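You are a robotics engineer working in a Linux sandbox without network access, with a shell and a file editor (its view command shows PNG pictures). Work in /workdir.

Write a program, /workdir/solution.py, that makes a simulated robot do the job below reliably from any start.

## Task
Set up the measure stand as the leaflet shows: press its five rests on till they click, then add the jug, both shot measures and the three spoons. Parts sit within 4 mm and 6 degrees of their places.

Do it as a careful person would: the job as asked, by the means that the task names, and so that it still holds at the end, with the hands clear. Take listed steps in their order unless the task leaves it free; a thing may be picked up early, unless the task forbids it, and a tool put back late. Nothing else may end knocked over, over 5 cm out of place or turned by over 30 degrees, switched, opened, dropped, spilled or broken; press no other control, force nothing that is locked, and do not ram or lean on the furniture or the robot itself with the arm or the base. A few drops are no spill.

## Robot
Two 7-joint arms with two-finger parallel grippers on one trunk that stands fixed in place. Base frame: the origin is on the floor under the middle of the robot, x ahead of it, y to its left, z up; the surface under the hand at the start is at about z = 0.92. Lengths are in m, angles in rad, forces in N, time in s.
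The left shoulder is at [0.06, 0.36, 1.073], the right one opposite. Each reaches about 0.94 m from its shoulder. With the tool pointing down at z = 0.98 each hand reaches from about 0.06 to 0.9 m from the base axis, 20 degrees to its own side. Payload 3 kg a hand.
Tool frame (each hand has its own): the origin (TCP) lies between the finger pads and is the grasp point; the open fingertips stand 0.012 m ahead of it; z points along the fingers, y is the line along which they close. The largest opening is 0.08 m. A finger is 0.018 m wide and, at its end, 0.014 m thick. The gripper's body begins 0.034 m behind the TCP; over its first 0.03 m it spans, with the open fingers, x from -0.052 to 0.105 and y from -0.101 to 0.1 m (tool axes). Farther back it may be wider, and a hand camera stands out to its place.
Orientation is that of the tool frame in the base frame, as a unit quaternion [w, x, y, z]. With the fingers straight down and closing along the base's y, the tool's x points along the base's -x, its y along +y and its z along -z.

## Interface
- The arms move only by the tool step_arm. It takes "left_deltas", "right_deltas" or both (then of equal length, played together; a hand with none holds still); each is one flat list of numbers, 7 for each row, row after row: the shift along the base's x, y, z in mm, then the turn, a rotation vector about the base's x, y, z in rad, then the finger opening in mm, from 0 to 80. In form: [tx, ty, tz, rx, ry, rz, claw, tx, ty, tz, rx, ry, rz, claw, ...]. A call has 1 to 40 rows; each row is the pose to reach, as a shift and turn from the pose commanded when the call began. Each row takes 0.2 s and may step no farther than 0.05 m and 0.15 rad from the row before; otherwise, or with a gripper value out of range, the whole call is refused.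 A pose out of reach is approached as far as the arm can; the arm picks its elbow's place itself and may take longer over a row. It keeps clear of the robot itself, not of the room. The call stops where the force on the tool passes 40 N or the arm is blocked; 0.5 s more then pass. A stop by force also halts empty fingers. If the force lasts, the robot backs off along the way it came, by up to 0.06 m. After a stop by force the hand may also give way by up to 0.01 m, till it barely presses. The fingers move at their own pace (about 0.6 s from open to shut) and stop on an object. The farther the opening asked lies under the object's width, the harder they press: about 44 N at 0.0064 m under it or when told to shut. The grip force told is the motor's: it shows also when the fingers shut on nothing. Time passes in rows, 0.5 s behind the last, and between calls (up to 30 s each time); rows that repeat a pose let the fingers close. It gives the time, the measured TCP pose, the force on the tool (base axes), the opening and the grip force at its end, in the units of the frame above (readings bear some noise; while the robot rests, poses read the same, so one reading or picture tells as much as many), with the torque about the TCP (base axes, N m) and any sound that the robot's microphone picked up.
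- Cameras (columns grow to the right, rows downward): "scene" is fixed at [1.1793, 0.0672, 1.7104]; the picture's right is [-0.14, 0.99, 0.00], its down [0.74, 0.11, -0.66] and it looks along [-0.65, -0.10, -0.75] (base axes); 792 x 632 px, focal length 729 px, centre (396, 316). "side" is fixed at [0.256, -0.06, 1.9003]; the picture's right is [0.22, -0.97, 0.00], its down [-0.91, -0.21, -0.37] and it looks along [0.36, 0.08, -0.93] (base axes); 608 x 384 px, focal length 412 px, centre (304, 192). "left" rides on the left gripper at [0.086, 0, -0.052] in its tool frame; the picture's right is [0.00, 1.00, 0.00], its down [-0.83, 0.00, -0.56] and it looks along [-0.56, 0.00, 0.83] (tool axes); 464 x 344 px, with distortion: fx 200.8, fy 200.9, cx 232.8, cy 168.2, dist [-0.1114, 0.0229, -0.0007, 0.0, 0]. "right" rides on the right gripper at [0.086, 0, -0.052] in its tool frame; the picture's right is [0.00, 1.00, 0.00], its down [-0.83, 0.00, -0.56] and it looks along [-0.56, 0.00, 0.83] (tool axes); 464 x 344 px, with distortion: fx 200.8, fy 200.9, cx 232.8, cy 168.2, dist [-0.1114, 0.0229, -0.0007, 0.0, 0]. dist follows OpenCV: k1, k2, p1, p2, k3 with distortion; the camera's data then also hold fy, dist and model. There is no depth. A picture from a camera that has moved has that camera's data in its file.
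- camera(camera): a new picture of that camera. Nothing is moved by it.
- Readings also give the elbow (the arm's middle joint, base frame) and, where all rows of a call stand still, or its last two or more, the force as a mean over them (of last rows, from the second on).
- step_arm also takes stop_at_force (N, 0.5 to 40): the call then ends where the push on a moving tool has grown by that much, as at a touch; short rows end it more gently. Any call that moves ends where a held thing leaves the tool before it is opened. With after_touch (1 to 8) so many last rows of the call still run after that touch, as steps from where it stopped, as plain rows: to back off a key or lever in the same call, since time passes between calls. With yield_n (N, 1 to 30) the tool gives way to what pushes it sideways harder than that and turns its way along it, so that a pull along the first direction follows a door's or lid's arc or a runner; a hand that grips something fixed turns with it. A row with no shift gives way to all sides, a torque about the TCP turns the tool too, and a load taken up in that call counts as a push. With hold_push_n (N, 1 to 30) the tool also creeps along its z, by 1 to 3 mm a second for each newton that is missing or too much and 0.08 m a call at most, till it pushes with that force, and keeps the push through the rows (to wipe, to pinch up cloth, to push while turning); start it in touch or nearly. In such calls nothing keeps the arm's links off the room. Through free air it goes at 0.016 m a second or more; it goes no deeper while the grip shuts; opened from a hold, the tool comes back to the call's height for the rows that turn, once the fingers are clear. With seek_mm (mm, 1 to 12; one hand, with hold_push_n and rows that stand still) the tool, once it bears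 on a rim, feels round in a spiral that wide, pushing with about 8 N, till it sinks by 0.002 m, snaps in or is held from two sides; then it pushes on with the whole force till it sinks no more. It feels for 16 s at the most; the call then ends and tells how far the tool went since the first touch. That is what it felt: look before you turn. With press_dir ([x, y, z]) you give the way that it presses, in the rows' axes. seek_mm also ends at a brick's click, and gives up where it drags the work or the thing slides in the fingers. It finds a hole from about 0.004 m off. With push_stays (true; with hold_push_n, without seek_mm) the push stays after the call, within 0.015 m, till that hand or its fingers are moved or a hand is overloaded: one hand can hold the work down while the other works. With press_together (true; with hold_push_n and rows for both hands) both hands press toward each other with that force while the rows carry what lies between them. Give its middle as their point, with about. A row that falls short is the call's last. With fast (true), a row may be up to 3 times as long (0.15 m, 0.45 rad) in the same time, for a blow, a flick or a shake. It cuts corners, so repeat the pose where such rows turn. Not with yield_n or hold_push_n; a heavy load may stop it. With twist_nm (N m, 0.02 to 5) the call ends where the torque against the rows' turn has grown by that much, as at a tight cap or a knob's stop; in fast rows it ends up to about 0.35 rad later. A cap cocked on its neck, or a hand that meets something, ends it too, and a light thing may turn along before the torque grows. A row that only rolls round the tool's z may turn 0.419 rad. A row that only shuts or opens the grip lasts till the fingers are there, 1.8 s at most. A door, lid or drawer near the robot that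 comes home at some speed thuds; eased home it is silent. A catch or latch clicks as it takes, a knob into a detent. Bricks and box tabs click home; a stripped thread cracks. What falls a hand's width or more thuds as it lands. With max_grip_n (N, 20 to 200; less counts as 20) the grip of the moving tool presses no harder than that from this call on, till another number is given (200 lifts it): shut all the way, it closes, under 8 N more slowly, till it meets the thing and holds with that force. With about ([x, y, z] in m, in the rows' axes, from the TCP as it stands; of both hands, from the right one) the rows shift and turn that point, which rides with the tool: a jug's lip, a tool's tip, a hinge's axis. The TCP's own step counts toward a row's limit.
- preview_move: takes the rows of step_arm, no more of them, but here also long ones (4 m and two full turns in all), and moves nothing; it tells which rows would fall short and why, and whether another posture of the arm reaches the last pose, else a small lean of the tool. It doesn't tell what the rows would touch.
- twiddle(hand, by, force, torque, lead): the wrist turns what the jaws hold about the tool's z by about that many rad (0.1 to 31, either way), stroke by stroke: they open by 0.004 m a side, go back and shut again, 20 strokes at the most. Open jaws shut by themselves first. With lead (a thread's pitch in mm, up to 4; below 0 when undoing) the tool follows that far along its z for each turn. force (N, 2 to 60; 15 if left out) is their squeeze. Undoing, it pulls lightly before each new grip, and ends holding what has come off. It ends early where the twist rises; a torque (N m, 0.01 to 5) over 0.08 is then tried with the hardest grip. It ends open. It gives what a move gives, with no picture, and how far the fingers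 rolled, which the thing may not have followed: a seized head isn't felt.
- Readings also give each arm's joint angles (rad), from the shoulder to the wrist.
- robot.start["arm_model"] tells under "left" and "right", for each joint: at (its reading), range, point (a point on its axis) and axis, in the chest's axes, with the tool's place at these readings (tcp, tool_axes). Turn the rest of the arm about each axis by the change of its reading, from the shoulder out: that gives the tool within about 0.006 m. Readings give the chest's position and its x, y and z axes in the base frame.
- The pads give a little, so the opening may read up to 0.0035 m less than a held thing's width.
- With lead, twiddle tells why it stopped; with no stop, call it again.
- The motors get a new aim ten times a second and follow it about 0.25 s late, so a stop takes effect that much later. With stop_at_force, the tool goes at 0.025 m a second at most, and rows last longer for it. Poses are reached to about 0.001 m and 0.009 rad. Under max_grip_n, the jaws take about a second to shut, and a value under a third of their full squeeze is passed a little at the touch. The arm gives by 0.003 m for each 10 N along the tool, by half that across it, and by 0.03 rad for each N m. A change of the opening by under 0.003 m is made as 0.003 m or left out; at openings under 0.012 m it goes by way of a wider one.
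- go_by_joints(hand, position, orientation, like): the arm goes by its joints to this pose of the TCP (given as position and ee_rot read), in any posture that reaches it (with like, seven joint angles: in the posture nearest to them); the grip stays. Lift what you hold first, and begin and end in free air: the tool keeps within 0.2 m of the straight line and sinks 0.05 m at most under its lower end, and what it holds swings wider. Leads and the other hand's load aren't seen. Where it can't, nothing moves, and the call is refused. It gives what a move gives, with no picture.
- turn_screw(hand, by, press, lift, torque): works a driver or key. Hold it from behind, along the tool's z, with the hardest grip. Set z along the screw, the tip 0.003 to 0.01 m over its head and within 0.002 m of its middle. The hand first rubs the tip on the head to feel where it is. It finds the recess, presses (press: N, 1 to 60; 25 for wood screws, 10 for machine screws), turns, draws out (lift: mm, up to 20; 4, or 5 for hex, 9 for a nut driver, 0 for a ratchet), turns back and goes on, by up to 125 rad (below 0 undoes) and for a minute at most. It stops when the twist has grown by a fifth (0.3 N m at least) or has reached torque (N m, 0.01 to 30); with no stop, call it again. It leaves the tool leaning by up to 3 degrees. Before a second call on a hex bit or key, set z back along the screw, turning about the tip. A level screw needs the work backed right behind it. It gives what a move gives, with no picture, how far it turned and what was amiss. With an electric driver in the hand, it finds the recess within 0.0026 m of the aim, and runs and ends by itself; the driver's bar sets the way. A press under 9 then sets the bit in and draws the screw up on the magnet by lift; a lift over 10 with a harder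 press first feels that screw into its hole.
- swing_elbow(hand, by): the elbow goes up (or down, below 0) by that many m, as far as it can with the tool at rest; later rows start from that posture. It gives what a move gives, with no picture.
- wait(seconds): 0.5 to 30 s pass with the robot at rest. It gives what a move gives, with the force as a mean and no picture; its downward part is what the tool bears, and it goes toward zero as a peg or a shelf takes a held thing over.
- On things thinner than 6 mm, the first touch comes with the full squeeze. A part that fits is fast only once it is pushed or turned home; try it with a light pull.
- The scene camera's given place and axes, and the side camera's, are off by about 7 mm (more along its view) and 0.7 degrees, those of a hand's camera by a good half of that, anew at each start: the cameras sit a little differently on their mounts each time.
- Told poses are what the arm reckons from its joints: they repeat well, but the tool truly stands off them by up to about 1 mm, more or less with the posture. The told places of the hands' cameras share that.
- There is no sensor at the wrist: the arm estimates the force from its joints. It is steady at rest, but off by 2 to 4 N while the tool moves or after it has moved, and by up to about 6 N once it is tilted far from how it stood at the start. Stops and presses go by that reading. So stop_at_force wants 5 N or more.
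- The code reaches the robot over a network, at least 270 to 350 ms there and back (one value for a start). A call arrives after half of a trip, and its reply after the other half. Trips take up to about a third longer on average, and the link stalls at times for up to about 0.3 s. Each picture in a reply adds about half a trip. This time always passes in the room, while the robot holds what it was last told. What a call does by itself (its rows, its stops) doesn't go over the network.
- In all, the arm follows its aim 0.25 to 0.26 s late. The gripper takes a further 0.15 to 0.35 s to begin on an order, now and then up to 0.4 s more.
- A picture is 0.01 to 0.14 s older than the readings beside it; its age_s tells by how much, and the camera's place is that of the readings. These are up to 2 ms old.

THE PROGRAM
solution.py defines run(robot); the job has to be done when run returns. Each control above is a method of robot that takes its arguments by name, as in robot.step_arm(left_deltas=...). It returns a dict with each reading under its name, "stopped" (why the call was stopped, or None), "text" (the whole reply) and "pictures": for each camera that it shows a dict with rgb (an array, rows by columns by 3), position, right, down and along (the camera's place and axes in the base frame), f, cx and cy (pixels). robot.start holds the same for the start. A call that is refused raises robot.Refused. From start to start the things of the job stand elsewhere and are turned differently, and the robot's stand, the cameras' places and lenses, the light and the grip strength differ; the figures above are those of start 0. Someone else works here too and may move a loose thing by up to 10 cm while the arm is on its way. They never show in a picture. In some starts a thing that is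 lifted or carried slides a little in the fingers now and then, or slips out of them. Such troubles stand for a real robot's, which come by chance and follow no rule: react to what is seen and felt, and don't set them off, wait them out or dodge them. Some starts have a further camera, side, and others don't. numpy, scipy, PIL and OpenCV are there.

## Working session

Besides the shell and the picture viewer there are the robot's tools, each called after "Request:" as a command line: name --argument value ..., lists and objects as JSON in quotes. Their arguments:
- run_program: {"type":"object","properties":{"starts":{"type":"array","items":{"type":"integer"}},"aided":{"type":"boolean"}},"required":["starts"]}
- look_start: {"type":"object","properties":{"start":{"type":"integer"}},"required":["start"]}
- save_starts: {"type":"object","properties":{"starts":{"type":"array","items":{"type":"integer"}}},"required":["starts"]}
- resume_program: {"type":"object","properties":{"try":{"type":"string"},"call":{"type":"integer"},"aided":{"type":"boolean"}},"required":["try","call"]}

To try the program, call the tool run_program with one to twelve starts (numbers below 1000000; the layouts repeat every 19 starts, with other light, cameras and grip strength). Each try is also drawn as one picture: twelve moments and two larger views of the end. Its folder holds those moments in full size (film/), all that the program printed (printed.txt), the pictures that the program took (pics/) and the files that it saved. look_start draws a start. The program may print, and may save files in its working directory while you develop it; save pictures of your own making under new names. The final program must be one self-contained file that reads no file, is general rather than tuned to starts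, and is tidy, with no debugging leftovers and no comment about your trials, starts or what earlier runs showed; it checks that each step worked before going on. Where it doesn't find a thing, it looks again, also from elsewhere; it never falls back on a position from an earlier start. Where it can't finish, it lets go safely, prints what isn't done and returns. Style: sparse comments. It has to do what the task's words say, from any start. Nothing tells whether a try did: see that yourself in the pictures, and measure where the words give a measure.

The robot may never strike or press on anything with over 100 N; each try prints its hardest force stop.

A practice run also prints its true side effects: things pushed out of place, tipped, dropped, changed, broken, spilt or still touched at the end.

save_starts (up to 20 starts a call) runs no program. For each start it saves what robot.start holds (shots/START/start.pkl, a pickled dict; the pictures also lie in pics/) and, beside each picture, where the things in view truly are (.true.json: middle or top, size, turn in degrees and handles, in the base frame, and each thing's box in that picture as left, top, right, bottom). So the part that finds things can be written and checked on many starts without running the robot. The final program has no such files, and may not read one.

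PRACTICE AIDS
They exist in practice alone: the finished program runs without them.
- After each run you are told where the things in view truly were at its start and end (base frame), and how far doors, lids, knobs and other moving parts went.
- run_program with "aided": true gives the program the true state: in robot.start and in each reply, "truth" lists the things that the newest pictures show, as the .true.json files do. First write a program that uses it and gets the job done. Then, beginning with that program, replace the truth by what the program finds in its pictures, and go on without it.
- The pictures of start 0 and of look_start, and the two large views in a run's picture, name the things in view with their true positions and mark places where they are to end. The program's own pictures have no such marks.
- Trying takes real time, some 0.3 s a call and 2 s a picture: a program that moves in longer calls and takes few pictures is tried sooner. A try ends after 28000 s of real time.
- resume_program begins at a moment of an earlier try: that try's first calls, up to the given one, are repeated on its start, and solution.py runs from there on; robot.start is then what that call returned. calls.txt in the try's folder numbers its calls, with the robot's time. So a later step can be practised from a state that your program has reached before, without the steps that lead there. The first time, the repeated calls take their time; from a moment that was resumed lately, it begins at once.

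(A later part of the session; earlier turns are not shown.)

Request:
run_program --starts '[134,135,136,137,138,139,140,141,142,143,144,145]'

```text
start 134: the program ran to its end; ended at 1058 s after 634 calls; force stops 0; side effects: none; picture: runs/026_start134/film.png
truly, at the start (base frame, m): walnut measure stand middle [0.636, 0.002, 0.931], turned -90.0 degrees; measuring jug middle [0.56, 0.514, 0.974], turned 148.0 degrees; double shot measure middle [0.462, 0.092, 0.958], turned -78.0 degrees; single shot measure middle [0.688, 0.351, 0.933], turned 21.0 degrees; measuring tablespoon middle [0.571, 0.266, 0.925], turned -89.0 degrees; measuring teaspoon middle [0.485, 0.222, 0.923], turned -114.0 degrees; bar spoon middle [0.541, -0.037, 0.932], turned -88.0 degrees; brass fork rest middle [0.421, 0.03, 0.928], turned -174.0 degrees; brass fork rest middle [0.47, -0.004, 0.936], turned -179.0 degrees; large spoon cup middle [0.444, -0.065, 0.937], turned -65.0 degrees; small spoon cup middle [0.438, -0.18, 0.939], turned 40.0 degrees; notched handle rest middle [0.485, -0.288, 0.933], turned -82.0 degrees; vodka bottle cap middle [0.862, 0.275, 1.196], turned -82.0 degrees; cocktail strainer middle [0.644, -0.288, 0.927], turned -82.0 degrees; narrow parts board middle [0.462, -0.125, 0.926], turned -90.0 degrees; shaker lid middle [0.835, -0.315, 1.07], turned -90.0 degrees
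truly, at the end (base frame, m): walnut measure stand middle [0.636, 0.003, 0.931], turned -89.0 degrees; measuring jug middle [0.651, 0.13, 0.988], turned -90.0 degrees; double shot measure middle [0.675, 0.028, 0.972], turned -4.0 degrees; single shot measure middle [0.629, -0.01, 0.947], turned 24.0 degrees; measuring tablespoon middle [0.676, -0.096, 0.954], turned -88.0 degrees; measuring teaspoon middle [0.629, -0.097, 0.957], turned -89.0 degrees; bar spoon middle [0.584, 0.002, 0.963], turned -90.0 degrees; brass fork rest middle [0.583, 0.093, 0.953], turned 90.0 degrees; brass fork rest middle [0.585, -0.057, 0.953], turned 90.0 degrees; large spoon cup middle [0.675, -0.131, 0.943], turned -153.0 degrees; small spoon cup middle [0.628, -0.132, 0.945], turned -54.0 degrees; notched handle rest middle [0.651, -0.072, 0.951], turned -89.0 degrees; mixing glass middle [0.585, -0.63, 0.985], turned -90.0 degrees; ice tongs middle [0.508, -0.415, 0.931], turned -87.0 degrees; lemon half middle [0.565, 0.726, 0.932], turned -90.0 degrees; lemon half middle [0.535, 0.777, 0.932], turned 50.0 degrees
truly, parts that move: syrup pump slides from 0 (shut) to 20 (open) mm: -0 at the start, -0 to -0 on the way, -0 at the end
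The stand is set up.

start 135: the program ran to its end; ended at 1175 s after 697 calls; force stops 0; side effects: none; picture: runs/026_start135/film.png
truly, at the start (base frame, m): walnut measure stand middle [0.736, 0.002, 0.931], turned -90.0 degrees; measuring jug middle [0.649, 0.493, 0.974], turned -26.0 degrees; double shot measure middle [0.578, 0.124, 0.958], turned -85.0 degrees; single shot measure middle [0.709, 0.356, 0.933], turned 103.0 degrees; measuring tablespoon middle [0.673, 0.244, 0.925], turned -93.0 degrees; measuring teaspoon middle [0.598, 0.232, 0.923], turned -94.0 degrees; bar spoon middle [0.638, -0.009, 0.932], turned -93.0 degrees; brass fork rest middle [0.57, 0.056, 0.928], turned -110.0 degrees; brass fork rest middle [0.562, -0.035, 0.947], turned -90.0 degrees; large spoon cup middle [0.562, -0.09, 0.937], turned -90.0 degrees; small spoon cup middle [0.531, -0.147, 0.937], turned -79.0 degrees; notched handle rest middle [0.578, -0.227, 0.935], turned 26.0 degrees; narrow parts board middle [0.562, -0.125, 0.926], turned -90.0 degrees; ice tongs middle [0.608, -0.415, 0.931], turned -87.0 degrees; cocktail strainer middle [0.744, -0.288, 0.927], turned -82.0 degrees; apple liqueur bottle cap middle [0.956, 0.395, 1.161], turned -94.0 degrees
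truly, at the end (base frame, m): walnut measure stand middle [0.737, 0.002, 0.931], turned -90.0 degrees; measuring jug middle [0.753, 0.131, 0.988], turned -90.0 degrees; double shot measure middle [0.776, 0.026, 0.972], turned -27.0 degrees; single shot measure middle [0.729, -0.01, 0.947], turned -65.0 degrees; measuring tablespoon middle [0.776, -0.096, 0.954], turned -89.0 degrees; measuring teaspoon middle [0.728, -0.096, 0.957], turned -89.0 degrees; bar spoon middle [0.686, 0.001, 0.963], turned -89.0 degrees; brass fork rest middle [0.685, 0.092, 0.953], turned -89.0 degrees; brass fork rest middle [0.686, -0.058, 0.953], turned -89.0 degrees; large spoon cup middle [0.775, -0.133, 0.943], turned -168.0 degrees; small spoon cup middle [0.728, -0.133, 0.945], turned -84.0 degrees; notched handle rest middle [0.751, -0.073, 0.951], turned -89.0 degrees; ice tongs middle [0.608, -0.415, 0.931], turned -87.0 degrees; mixing glass middle [0.685, -0.63, 0.985], turned -90.0 degrees
truly, parts that move: syrup pump slides from 0 (shut) to 20 (open) mm: -0 at the start, -0 to -0 on the way, -0 at the end
The single measure: it slipped out of the fingers
The stand is set up.

start 136: the program ran to its end; ended at 819 s after 484 calls; force stops 0; side effects: none; picture: runs/026_start136/film.png
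truly, at the start (base frame, m): walnut measure stand middle [0.686, -0.148, 0.931], turned -90.0 degrees; measuring jug middle [0.555, 0.292, 0.974], turned 26.0 degrees; double shot measure middle [0.523, -0.061, 0.958], turned -87.0 degrees; single shot measure middle [0.809, 0.136, 0.933], turned -145.0 degrees; measuring tablespoon middle [0.7, 0.115, 0.925], turned -63.0 degrees; measuring teaspoon middle [0.549, 0.063, 0.923], turned -50.0 degrees; bar spoon middle [0.585, -0.204, 0.932], turned -95.0 degrees; brass fork rest middle [0.508, -0.153, 0.947], turned -92.0 degrees; brass fork rest middle [0.506, -0.198, 0.947], turned -92.0 degrees; large spoon cup middle [0.505, -0.253, 0.937], turned -92.0 degrees; small spoon cup middle [0.502, -0.313, 0.939], turned -92.0 degrees; notched handle rest middle [0.532, -0.41, 0.934], turned -2.0 degrees; narrow parts board middle [0.503, -0.288, 0.926], turned -92.0 degrees; ice tongs middle [0.558, -0.565, 0.931], turned -87.0 degrees; cocktail strainer middle [0.694, -0.438, 0.927], turned -82.0 degrees; shaker lid middle [0.885, -0.465, 1.07], turned -90.0 degrees
truly, at the end (base frame, m): walnut measure stand middle [0.687, -0.148, 0.931], turned -90.0 degrees; measuring jug middle [0.703, -0.019, 0.988], turned -90.0 degrees; double shot measure middle [0.726, -0.122, 0.972], turned -161.0 degrees; single shot measure middle [0.679, -0.159, 0.947], turned -148.0 degrees; measuring tablespoon middle [0.725, -0.247, 0.954], turned -90.0 degrees; measuring teaspoon middle [0.679, -0.247, 0.957], turned -89.0 degrees; bar spoon middle [0.635, -0.149, 0.963], turned -90.0 degrees; brass fork rest middle [0.635, -0.058, 0.953], turned -90.0 degrees; brass fork rest middle [0.635, -0.208, 0.953], turned -89.0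 degrees; large spoon cup middle [0.725, -0.283, 0.943], turned -167.0 degrees; small spoon cup middle [0.678, -0.283, 0.945], turned -125.0 degrees; notched handle rest middle [0.701, -0.223, 0.951], turned -90.0 degrees; ice tongs middle [0.558, -0.565, 0.931], turned -87.0 degrees; lemon half middle [0.585, 0.627, 0.932], turned 50.0 degrees; lemon half middle [0.615, 0.576, 0.932], turned -90.0 degrees; side plate middle [0.615, 0.61, 0.93], turned -90.0 degrees
The stand is set up.

start 137: the program ran to its end; ended at 1140 s after 690 calls; force stops 0; side effects: none; picture: runs/026_start137/film.png
truly, at the start (base frame, m): walnut measure stand middle [0.736, -0.048, 0.931], turned -90.0 degrees; measuring jug middle [0.683, 0.385, 0.974], turned -139.0 degrees; double shot measure middle [0.576, 0.057, 0.958], turned -83.0 degrees; single shot measure middle [0.796, 0.209, 0.933], turned 126.0 degrees; measuring tablespoon middle [0.662, 0.218, 0.925], turned -90.0 degrees; measuring teaspoon middle [0.56, 0.147, 0.923], turned -117.0 degrees; bar spoon middle [0.636, -0.059, 0.932], turned -89.0 degrees; brass fork rest middle [0.566, -0.059, 0.936], turned 163.0 degrees; brass fork rest middle [0.524, -0.245, 0.928], turned 179.0 degrees; large spoon cup middle [0.549, -0.114, 0.937], turned 144.0 degrees; small spoon cup middle [0.562, -0.2, 0.939], turned -90.0 degrees; notched handle rest middle [0.567, -0.292, 0.935], turned -72.0 degrees; vodka bottle cap middle [0.962, 0.225, 1.196], turned -82.0 degrees; apple liqueur bottle cap middle [0.956, 0.345, 1.161], turned -94.0 degrees; narrow parts board middle [0.562, -0.175, 0.926], turned -90.0 degrees; vodka bottle middle [0.962, 0.225, 1.061], turned -82.0 degrees
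truly, at the end (base frame, m): walnut measure stand middle [0.736, -0.044, 0.931], turned -90.0 degrees; measuring jug middle [0.751, 0.084, 0.988], turned -90.0 degrees; double shot measure middle [0.775, -0.019, 0.972], turned -143.0 degrees; single shot measure middle [0.728, -0.055, 0.947], turned 141.0 degrees; measuring tablespoon middle [0.776, -0.142, 0.954], turned -89.0 degrees; measuring teaspoon middle [0.728, -0.143, 0.957], turned -89.0 degrees; bar spoon middle [0.684, -0.044, 0.963], turned -89.0 degrees; brass fork rest middle [0.683, 0.045, 0.953], turned 90.0 degrees; brass fork rest middle [0.684, -0.105, 0.953], turned 90.0 degrees; large spoon cup middle [0.774, -0.179, 0.943], turned 84.0 degrees; small spoon cup middle [0.727, -0.179, 0.945], turned -141.0 degrees; notched handle rest middle [0.75, -0.119, 0.951], turned -90.0 degrees; ice tongs middle [0.608, -0.465, 0.931], turned -87.0 degrees; mixing glass middle [0.685, -0.68, 0.985], turned -90.0 degrees; lemon half middle [0.635, 0.727, 0.932], turned 50.0 degrees; lemon half middle [0.665, 0.675, 0.932], turned -90.0 degrees
truly, parts that move: syrup pump slides from 0 (shut) to 20 (open) mm: -0 at the start, -0 to -0 on the way, -0 at the end
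The fork rest: it slid in the fingers
The stand is set up.

start 138: the program ran to its end; ended at 1000 s after 606 calls; force stops 0; side effects: none; picture: runs/026_start138/film.png
truly, at the start (base frame, m): walnut measure stand middle [0.636, 0.002, 0.931], turned -90.0 degrees; measuring jug middle [0.548, 0.472, 0.974], turned 176.0 degrees; double shot measure middle [0.456, 0.124, 0.958], turned -116.0 degrees; single shot measure middle [0.77, 0.313, 0.933], turned 115.0 degrees; measuring tablespoon middle [0.636, 0.26, 0.925], turned -101.0 degrees; measuring teaspoon middle [0.481, 0.26, 0.923], turned -92.0 degrees; bar spoon middle [0.543, -0.028, 0.932], turned -89.0 degrees; brass fork rest middle [0.462, 0.01, 0.947], turned -90.0 degrees; brass fork rest middle [0.498, -0.194, 0.928], turned -2.0 degrees; large spoon cup middle [0.441, -0.076, 0.937], turned -73.0 degrees; small spoon cup middle [0.462, -0.15, 0.939], turned -90.0 degrees; notched handle rest middle [0.425, -0.262, 0.932], turned -174.0 degrees; cocktail strainer middle [0.644, -0.289, 0.927], turned -82.0 degrees; narrow parts board middle [0.462, -0.125, 0.926], turned -90.0 degrees; ice tongs middle [0.508, -0.415, 0.931], turned -87.0 degrees; shaker lid middle [0.835, -0.315, 1.07], turned -90.0 degrees
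truly, at the end (base frame, m): walnut measure stand middle [0.638, 0.002, 0.931], turned -90.0 degrees; measuring jug middle [0.655, 0.13, 0.988], turned -90.0 degrees; double shot measure middle [0.678, 0.028, 0.972], turned -44.0 degrees; single shot measure middle [0.63, -0.009, 0.947], turned 100.0 degrees; measuring tablespoon middle [0.675, -0.097, 0.954], turned -86.0 degrees; measuring teaspoon middle [0.629, -0.097, 0.957], turned -90.0 degrees; bar spoon middle [0.586, 0.002, 0.963], turned -90.0 degrees; brass fork rest middle [0.585, 0.092, 0.953], turned -90.0 degrees; brass fork rest middle [0.586, -0.058, 0.953], turned -89.0 degrees; large spoon cup middle [0.675, -0.133, 0.943], turned -166.0 degrees; small spoon cup middle [0.628, -0.133, 0.945], turned -167.0 degrees; notched handle rest middle [0.651, -0.073, 0.951], turned 90.0 degrees; mixing glass middle [0.585, -0.63, 0.985], turned -90.0 degrees; ice tongs middle [0.508, -0.415, 0.931], turned -87.0 degrees; lemon half middle [0.565, 0.725, 0.932], turned -90.0 degrees; lemon half middle [0.535, 0.777, 0.932], turned 50.0 degrees
truly, parts that move: syrup pump slides from 0 (shut) to 20 (open) mm: -0 at the start, -0 to -0 on the way, -0 at the end
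The stand is set up.

start 139: the program ran to its end; ended at 878 s after 536 calls; force stops 0; side effects: none; picture: runs/026_start139/film.png
truly, at the start (base frame, m): walnut measure stand middle [0.736, 0.052, 0.931], turned -90.0 degrees; measuring jug middle [0.589, 0.472, 0.974], turned 145.0 degrees; double shot measure middle [0.574, 0.13, 0.958], turned -102.0 degrees; single shot measure middle [0.741, 0.47, 0.933], turned 14.0 degrees; measuring tablespoon middle [0.76, 0.282, 0.925], turned -70.0 degrees; measuring teaspoon middle [0.607, 0.32, 0.923], turned -77.0 degrees; bar spoon middle [0.64, 0.039, 0.932], turned -95.0 degrees; brass fork rest middle [0.558, 0.067, 0.947], turned -90.0 degrees; brass fork rest middle [0.532, 0.015, 0.936], turned 141.0 degrees; large spoon cup middle [0.558, -0.033, 0.937], turned -90.0 degrees; small spoon cup middle [0.559, -0.093, 0.939], turned -90.0 degrees; notched handle rest middle [0.559, -0.173, 0.945], turned 0.0 degrees; narrow parts board middle [0.559, -0.068, 0.926], turned -90.0 degrees; ice tongs middle [0.608, -0.365, 0.931], turned -87.0 degrees; cocktail strainer middle [0.744, -0.239, 0.927], turned -82.0 degrees; shaker lid middle [0.935, -0.265, 1.07], turned -90.0 degrees
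truly, at the end (base frame, m): walnut measure stand middle [0.737, 0.052, 0.931], turned -90.0 degrees; measuring jug middle [0.753, 0.181, 0.988], turned -89.0 degrees; double shot measure middle [0.779, 0.077, 0.972], turned -43.0 degrees; single shot measure middle [0.73, 0.04, 0.947], turned 16.0 degrees; measuring tablespoon middle [0.777, -0.048, 0.954], turned -88.0 degrees; measuring teaspoon middle [0.729, -0.048, 0.957], turned -89.0 degrees; bar spoon middle [0.685, 0.051, 0.963], turned -90.0 degrees; brass fork rest middle [0.685, 0.142, 0.953], turned -90.0 degrees; brass fork rest middle [0.686, -0.008, 0.953], turned -90.0 degrees; large spoon cup middle [0.775, -0.083, 0.943], turned 127.0 degrees; small spoon cup middle [0.728, -0.083, 0.945], turned -155.0 degrees; notched handle rest middle [0.751, -0.023, 0.951], turned -90.0 degrees; mixing glass middle [0.685, -0.58, 0.985], turned -90.0 degrees; ice tongs middle [0.608, -0.365, 0.931], turned -87.0 degrees
truly, parts that move: syrup pump slides from 0 (shut) to 20 (open) mm: -0 at the start, -0 to -0 on the way, -0 at the end
The large cup: it slid in the fingers
The stand is set up.

start 140: the program ran to its end; ended at 1079 s after 637 calls; force stops 0; side effects: none; picture: runs/026_start140/film.png
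truly, at the start (base frame, m): walnut measure stand middle [0.636, -0.148, 0.931], turned -90.0 degrees; measuring jug middle [0.567, 0.234, 0.974], turned -148.0 degrees; double shot measure middle [0.46, -0.044, 0.958], turned -85.0 degrees; single shot measure middle [0.761, 0.167, 0.933], turned -20.0 degrees; measuring tablespoon middle [0.582, 0.076, 0.925], turned -86.0 degrees; measuring teaspoon middle [0.476, 0.054, 0.923], turned -88.0 degrees; bar spoon middle [0.535, -0.157, 0.932], turned -93.0 degrees; brass fork rest middle [0.486, -0.105, 0.928], turned 54.0 degrees; brass fork rest middle [0.462, -0.183, 0.947], turned -93.0 degrees; large spoon cup middle [0.46, -0.237, 0.937], turned -93.0 degrees; small spoon cup middle [0.457, -0.297, 0.939], turned -93.0 degrees; notched handle rest middle [0.473, -0.382, 0.935], turned -33.0 degrees; apple liqueur bottle cap middle [0.856, 0.245, 1.161], turned -94.0 degrees; vodka bottle cap middle [0.862, 0.125, 1.196], turned -82.0 degrees; apple liqueur bottle middle [0.856, 0.245, 1.044], turned -94.0 degrees; vodka bottle middle [0.862, 0.125, 1.061], turned -82.0 degrees
truly, at the end (base frame, m): walnut measure stand middle [0.634, -0.146, 0.931], turned -90.0 degrees; measuring jug middle [0.651, -0.018, 0.988], turned -90.0 degrees; double shot measure middle [0.673, -0.121, 0.972], turned -160.0 degrees; single shot measure middle [0.627, -0.159, 0.947], turned 9.0 degrees; measuring tablespoon middle [0.673, -0.247, 0.954], turned -89.0 degrees; measuring teaspoon middle [0.624, -0.247, 0.957], turned -91.0 degrees; bar spoon middle [0.582, -0.144, 0.963], turned -90.0 degrees; brass fork rest middle [0.582, -0.206, 0.953], turned 90.0 degrees; brass fork rest middle [0.583, -0.056, 0.953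], turned -91.0 degrees; large spoon cup middle [0.671, -0.282, 0.943], turned -173.0 degrees; small spoon cup middle [0.624, -0.281, 0.945], turned -140.0 degrees; notched handle rest middle [0.648, -0.221, 0.951], turned 90.0 degrees; ice tongs middle [0.508, -0.565, 0.931], turned -87.0 degrees; side plate middle [0.565, 0.61, 0.93], turned -90.0 degrees; mixing glass middle [0.585, -0.78, 0.985], turned -90.0 degrees; narrow parts board middle [0.458, -0.272, 0.926], turned -92.0 degrees
The single measure: it slid in the fingers
The stand is set up.

start 141: the program ran to its end; ended at 1069 s after 656 calls; force stops 0; side effects: none; picture: runs/026_start141/film.png
truly, at the start (base frame, m): walnut measure stand middle [0.736, 0.052, 0.931], turned -90.0 degrees; measuring jug middle [0.761, 0.441, 0.974], turned -47.0 degrees; double shot measure middle [0.569, 0.133, 0.958], turned -95.0 degrees; single shot measure middle [0.565, 0.417, 0.933], turned 15.0 degrees; measuring tablespoon middle [0.683, 0.276, 0.925], turned -86.0 degrees; measuring teaspoon middle [0.608, 0.328, 0.923], turned -92.0 degrees; bar spoon middle [0.639, 0.032, 0.932], turned -93.0 degrees; brass fork rest middle [0.52, -0.229, 0.928], turned 154.0 degrees; brass fork rest middle [0.562, 0.015, 0.947], turned -90.0 degrees; large spoon cup middle [0.562, -0.04, 0.937], turned -90.0 degrees; small spoon cup middle [0.562, -0.1, 0.939], turned -90.0 degrees; notched handle rest middle [0.591, -0.173, 0.934], turned 0.0 degrees; narrow parts board middle [0.562, -0.075, 0.926], turned -90.0 degrees; ice tongs middle [0.608, -0.365, 0.931], turned -87.0 degrees; cocktail strainer middle [0.744, -0.239, 0.927], turned -82.0 degrees
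truly, at the end (base frame, m): walnut measure stand middle [0.736, 0.051, 0.931], turned -90.0 degrees; measuring jug middle [0.753, 0.178, 0.988], turned -90.0 degrees; double shot measure middle [0.777, 0.076, 0.972], turned -32.0 degrees; single shot measure middle [0.727, 0.038, 0.947], turned 9.0 degrees; measuring tablespoon middle [0.774, -0.049, 0.954], turned -89.0 degrees; measuring teaspoon middle [0.726, -0.048, 0.957], turned -91.0 degrees; bar spoon middle [0.684, 0.049, 0.963], turned -90.0 degrees; brass fork rest middle [0.683, -0.009, 0.953], turned 90.0 degrees; brass fork rest middle [0.684, 0.141, 0.953], turned -91.0 degrees; large spoon cup middle [0.772, -0.085, 0.943], turned -148.0 degrees; small spoon cup middle [0.725, -0.084, 0.945], turned -170.0 degrees; notched handle rest middle [0.749, -0.024, 0.951], turned -90.0 degrees; mixing glass middle [0.685, -0.58, 0.985], turned -90.0 degrees; ice tongs middle [0.608, -0.365, 0.931], turned -87.0 degrees
truly, parts that move: syrup pump slides from 0 (shut) to 20 (open) mm: -0 at the start, -0 to -0 on the way, -0 at the end
The teaspoon: it slipped out of the fingers
The bar spoon: it slid in the fingers
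The stand is set up.

start 142: the program ran to its end; ended at 4904 s after 1961 calls; force stops 0; side effects: none; picture: runs/026_start142/film.png
truly, at the start (base frame, m): walnut measure stand middle [0.636, -0.148, 0.931], turned -90.0 degrees; measuring jug middle [0.714, 0.278, 0.974], turned 64.0 degrees; double shot measure middle [0.474, -0.058, 0.958], turned -104.0 degrees; single shot measure middle [0.475, 0.224, 0.933], turned 90.0 degrees; measuring tablespoon middle [0.615, 0.103, 0.925], turned -63.0 degrees; measuring teaspoon middle [0.515, 0.098, 0.923], turned -75.0 degrees; bar spoon middle [0.528, -0.136, 0.932], turned -89.0 degrees; brass fork rest middle [0.434, -0.113, 0.936], turned -159.0 degrees; brass fork rest middle [0.452, -0.164, 0.947], turned -90.0 degrees; large spoon cup middle [0.452, -0.219, 0.937], turned -90.0 degrees; small spoon cup middle [0.452, -0.279, 0.939], turned -90.0 degrees; notched handle rest middle [0.453, -0.359, 0.945], turned 0.0 degrees; apple liqueur bottle cap middle [0.856, 0.245, 1.161], turned -94.0 degrees; vodka bottle cap middle [0.862, 0.125, 1.196], turned -82.0 degrees; apple juice bottle cap middle [0.862, 0.355, 1.106], turned -76.0 degrees; apple liqueur bottle middle [0.856, 0.245, 1.044], turned -94.0 degrees
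truly, at the end (base frame, m): walnut measure stand middle [0.635, -0.146, 0.931], turned -90.0 degrees; measuring jug middle [0.641, 0.041, 0.963], turned 0.0 degrees; double shot measure middle [0.674, -0.12, 0.972], turned 179.0 degrees; single shot measure middle [0.626, -0.159, 0.947], turned 34.0 degrees; measuring tablespoon middle [0.673, -0.247, 0.954], turned -89.0 degrees; measuring teaspoon middle [0.625, -0.246, 0.957], turned -90.0 degrees; bar spoon middle [0.583, -0.148, 0.963], turned -90.0 degrees; brass fork rest middle [0.583, -0.206, 0.953], turned 90.0 degrees; brass fork rest middle [0.583, -0.056, 0.953], turned -90.0 degrees; large spoon cup middle [0.672, -0.281, 0.943], turned -164.0 degrees; small spoon cup middle [0.625, -0.281, 0.945], turned -153.0 degrees; notched handle rest middle [0.648, -0.221, 0.951], turned -90.0 degrees; ice tongs middle [0.508, -0.565, 0.931], turned -87.0 degrees; lemon half middle [0.535, 0.627, 0.932], turned 50.0 degrees; lemon half middle [0.565, 0.575, 0.932], turned -90.0 degrees; side plate middle [0.565, 0.61, 0.93], turned -90.0 degrees
truly, parts that move: syrup pump slides from 0 (shut) to 20 (open) mm: -0 at the start, -0 to -0 on the way, -0 at the end; second bar drawer slides from 0 (shut) to 340 (open) mm: 0 at the start, 0 to 0 on the way, 0 at the end
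The jug: it slipped out of the fingers
The jug: the fingers met something on the way down
The jug: the fingers met something on the way down
The jug: the fingers met something on the way down
The jug: there is no room to take hold of it
The jug: the fingers met something on the way down
The jug: the fingers met something on the way down
The jug: the fingers met something on the way down
The jug: the fingers met something on the way down
The jug: the fingers met something on the way down
The jug: the fingers met something on the way down
Stopped: the jug is not to be found
Not done: jug

start 143: the program ran to its end; ended at 1575 s after 912 calls; force stops 0; side effects: none; picture: runs/026_start143/film.png
truly, at the start (base frame, m): walnut measure stand middle [0.636, -0.098, 0.931], turned -90.0 degrees; measuring jug middle [0.611, 0.405, 0.974], turned -141.0 degrees; double shot measure middle [0.464, -0.018, 0.958], turned -105.0 degrees; single shot measure middle [0.735, 0.159, 0.933], turned 86.0 degrees; measuring tablespoon middle [0.642, 0.184, 0.925], turned -57.0 degrees; measuring teaspoon middle [0.502, 0.143, 0.923], turned -80.0 degrees; bar spoon middle [0.534, -0.157, 0.932], turned -92.0 degrees; brass fork rest middle [0.476, -0.081, 0.936], turned -136.0 degrees; brass fork rest middle [0.462, -0.135, 0.947], turned -90.0 degrees; large spoon cup middle [0.462, -0.19, 0.937], turned -90.0 degrees; small spoon cup middle [0.462, -0.273, 0.939], turned -76.0 degrees; notched handle rest middle [0.489, -0.367, 0.935], turned 0.0 degrees; narrow parts board middle [0.462, -0.225, 0.926], turned -90.0 degrees; cocktail strainer middle [0.644, -0.388, 0.927], turned -82.0 degrees; ice tongs middle [0.508, -0.515, 0.931], turned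 -87.0 degrees; vodka bottle cap middle [0.862, 0.175, 1.196], turned -82.0 degrees
truly, at the end (base frame, m): walnut measure stand middle [0.637, -0.097, 0.931], turned -90.0 degrees; measuring jug middle [0.653, 0.032, 0.988], turned -91.0 degrees; double shot measure middle [0.677, -0.071, 0.972], turned 157.0 degrees; single shot measure middle [0.63, -0.11, 0.947], turned 89.0 degrees; measuring tablespoon middle [0.676, -0.196, 0.954], turned -90.0 degrees; measuring teaspoon middle [0.628, -0.196, 0.957], turned -90.0 degrees; bar spoon middle [0.585, -0.099, 0.963], turned -90.0 degrees; brass fork rest middle [0.585, -0.157, 0.953], turned 91.0 degrees; brass fork rest middle [0.586, -0.007, 0.953], turned -90.0 degrees; large spoon cup middle [0.674, -0.233, 0.943], turned 64.0 degrees; small spoon cup middle [0.627, -0.232, 0.945], turned -136.0 degrees; notched handle rest middle [0.651, -0.172, 0.951], turned -91.0 degrees; ice tongs middle [0.508, -0.515, 0.931], turned -87.0 degrees; lemon half middle [0.535, 0.677, 0.932], turned 50.0 degrees; lemon half middle [0.565, 0.626, 0.932], turned -90.0 degrees; side plate middle [0.565, 0.66, 0.93], turned -90.0 degrees
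truly, parts that move: syrup pump slides from 0 (shut) to 20 (open) mm: -0 at the start, -0 to -0 on the way, -0 at the end
The fork rest: it slipped out of the fingers
The fork rest: it slipped out of the fingers
The fork rest: it slipped out of the fingers
The large cup: it slid in the fingers
The large cup: it slid in the fingers
The stand is set up.

start 144: the program ran to its end; ended at 1063 s after 634 calls; force stops 0; side effects: none; picture: runs/026_start144/film.png
truly, at the start (base frame, m): walnut measure stand middle [0.736, -0.098, 0.931], turned -90.0 degrees; measuring jug middle [0.76, 0.426, 0.974], turned -18.0 degrees; double shot measure middle [0.566, 0.004, 0.958], turned -101.0 degrees; single shot measure middle [0.835, 0.251, 0.933], turned 31.0 degrees; measuring tablespoon middle [0.758, 0.129, 0.925], turned -74.0 degrees; measuring teaspoon middle [0.676, 0.177, 0.923], turned -95.0 degrees; bar spoon middle [0.635, -0.095, 0.932], turned -95.0 degrees; brass fork rest middle [0.53, -0.302, 0.928], turned 135.0 degrees; brass fork rest middle [0.529, -0.126, 0.928], turned -170.0 degrees; large spoon cup middle [0.566, -0.192, 0.937], turned -90.0 degrees; small spoon cup middle [0.567, -0.252, 0.939], turned -90.0 degrees; notched handle rest middle [0.567, -0.332, 0.945], turned 0.0 degrees; narrow parts board middle [0.566, -0.227, 0.926], turned -90.0 degrees; ice tongs middle [0.608, -0.515, 0.931], turned -87.0 degrees; cocktail strainer middle [0.744, -0.388, 0.927], turned -82.0 degrees; vodka bottle cap middle [0.962, 0.175, 1.196], turned -82.0 degrees
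truly, at the end (base frame, m): walnut measure stand middle [0.738, -0.097, 0.931], turned -90.0 degrees; measuring jug middle [0.752, 0.03, 0.988], turned -89.0 degrees; double shot measure middle [0.778, -0.073, 0.972], turned -175.0 degrees; single shot measure middle [0.731, -0.109, 0.947], turned 24.0 degrees; measuring tablespoon middle [0.777, -0.196, 0.954], turned -88.0 degrees; measuring teaspoon middle [0.729, -0.197, 0.957], turned -91.0 degrees; bar spoon middle [0.686, -0.099, 0.963], turned -89.0 degrees; brass fork rest middle [0.685, -0.007, 0.953], turned -89.0 degrees; brass fork rest middle [0.686, -0.157, 0.953], turned 91.0 degrees; large spoon cup middle [0.776, -0.232, 0.943], turned -145.0 degrees; small spoon cup middle [0.729, -0.232, 0.945], turned -137.0 degrees; notched handle rest middle [0.752, -0.172, 0.951], turned -90.0 degrees; ice tongs middle [0.608, -0.515, 0.931], turned -87.0 degrees; lemon half middle [0.635, 0.677, 0.932], turned 50.0 degrees; lemon half middle [0.665, 0.626, 0.932], turned -90.0 degrees; side plate middle [0.665, 0.66, 0.93], turned -90.0 degrees
truly, parts that move: syrup pump slides from 0 (shut) to 20 (open) mm: -0 at the start, -0 to -0 on the way, -0 at the end
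The stand is set up.

start 145: the program ran to its end; ended at 990 s after 580 calls; force stops 0; side effects: none; picture: runs/026_start145/film.png
truly, at the start (base frame, m): walnut measure stand middle [0.686, -0.048, 0.931], turned -90.0 degrees; measuring jug middle [0.668, 0.35, 0.974], turned 113.0 degrees; double shot measure middle [0.516, 0.024, 0.958], turned -93.0 degrees; single shot measure middle [0.712, 0.208, 0.933], turned -167.0 degrees; measuring tablespoon middle [0.647, 0.178, 0.925], turned -87.0 degrees; measuring teaspoon middle [0.516, 0.162, 0.923], turned -47.0 degrees; bar spoon middle [0.584, -0.076, 0.932], turned -89.0 degrees; brass fork rest middle [0.509, -0.041, 0.947], turned -92.0 degrees; brass fork rest middle [0.535, -0.311, 0.928], turned -11.0 degrees; large spoon cup middle [0.505, -0.141, 0.937], turned -92.0 degrees; small spoon cup middle [0.503, -0.201, 0.939], turned -92.0 degrees; notched handle rest middle [0.501, -0.281, 0.945], turned -2.0 degrees; apple liqueur bottle cap middle [0.906, 0.345, 1.161], turned -94.0 degrees; narrow parts board middle [0.504, -0.176, 0.926], turned -92.0 degrees; vodka bottle middle [0.912, 0.225, 1.061], turned -82.0 degrees; apple liqueur bottle middle [0.906, 0.345, 1.044], turned -94.0 degrees
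truly, at the end (base frame, m): walnut measure stand middle [0.687, -0.047, 0.931], turned -90.0 degrees; measuring jug middle [0.703, 0.081, 0.988], turned -89.0 degrees; double shot measure middle [0.726, -0.021, 0.972], turned 176.0 degrees; single shot measure middle [0.68, -0.06, 0.947], turned -161.0 degrees; measuring tablespoon middle [0.726, -0.146, 0.954], turned -88.0 degrees; measuring teaspoon middle [0.678, -0.147, 0.957], turned -89.0 degrees; bar spoon middle [0.635, -0.05, 0.963], turned -90.0 degrees; brass fork rest middle [0.634, 0.042, 0.953], turned -90.0 degrees; brass fork rest middle [0.635, -0.108, 0.953], turned 91.0 degrees; large spoon cup middle [0.725, -0.182, 0.943], turned -153.0 degrees; small spoon cup middle [0.678, -0.182, 0.945], turned -151.0 degrees; notched handle rest middle [0.701, -0.122, 0.951], turned -90.0 degrees; ice tongs middle [0.558, -0.465, 0.931], turned -87.0 degrees; mixing glass middle [0.635, -0.68, 0.985], turned -90.0 degrees; lemon half middle [0.615, 0.676, 0.932], turned -90.0 degrees; lemon half middle [0.585, 0.727, 0.932], turned 50.0 degrees
truly, parts that move: syrup pump slides from 0 (shut) to 20 (open) mm: -0 at the start, -0 to -0 on the way, -0 at the end
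The stand is set up.
```

```bash
cd /workdir && ls runs/026_start142 runs/026_start142/film && ls runs/026_start142/pics | wc -l && cat runs/026_start142/printed.txt && wc -l runs/026_start142/calls.txt && head -5 runs/026_start142/calls.txt | cut -c1-300
```

```text
runs/026_start142:
calls.txt
film
film.png
pics
printed.txt
solution.py

runs/026_start142/film:
00_0s.png
01_87s.png
02_221s.png
03_422s.png
04_793s.png
05_1126s.png
06_1736s.png
07_2377s.png
08_3096s.png
09_3612s.png
10_4217s.png
11_4904s.png
1384
The jug: it slipped out of the fingers
The jug: the fingers met something on the way down
The jug: the fingers met something on the way down
The jug: the fingers met something on the way down
The jug: there is no room to take hold of it
The jug: the fingers met something on the way down
The jug: the fingers met something on the way down
The jug: the fingers met something on the way down
The jug: the fingers met something on the way down
The jug: the fingers met something on the way down
The jug: the fingers met something on the way down
Stopped: the jug is not to be found
Not done: jug
1961 runs/026_start142/calls.txt
1 3.2 s step_arm
2 5.5 s step_arm
3 5.9 s camera
4 9.8 s step_arm
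5 10.2 s camera
```

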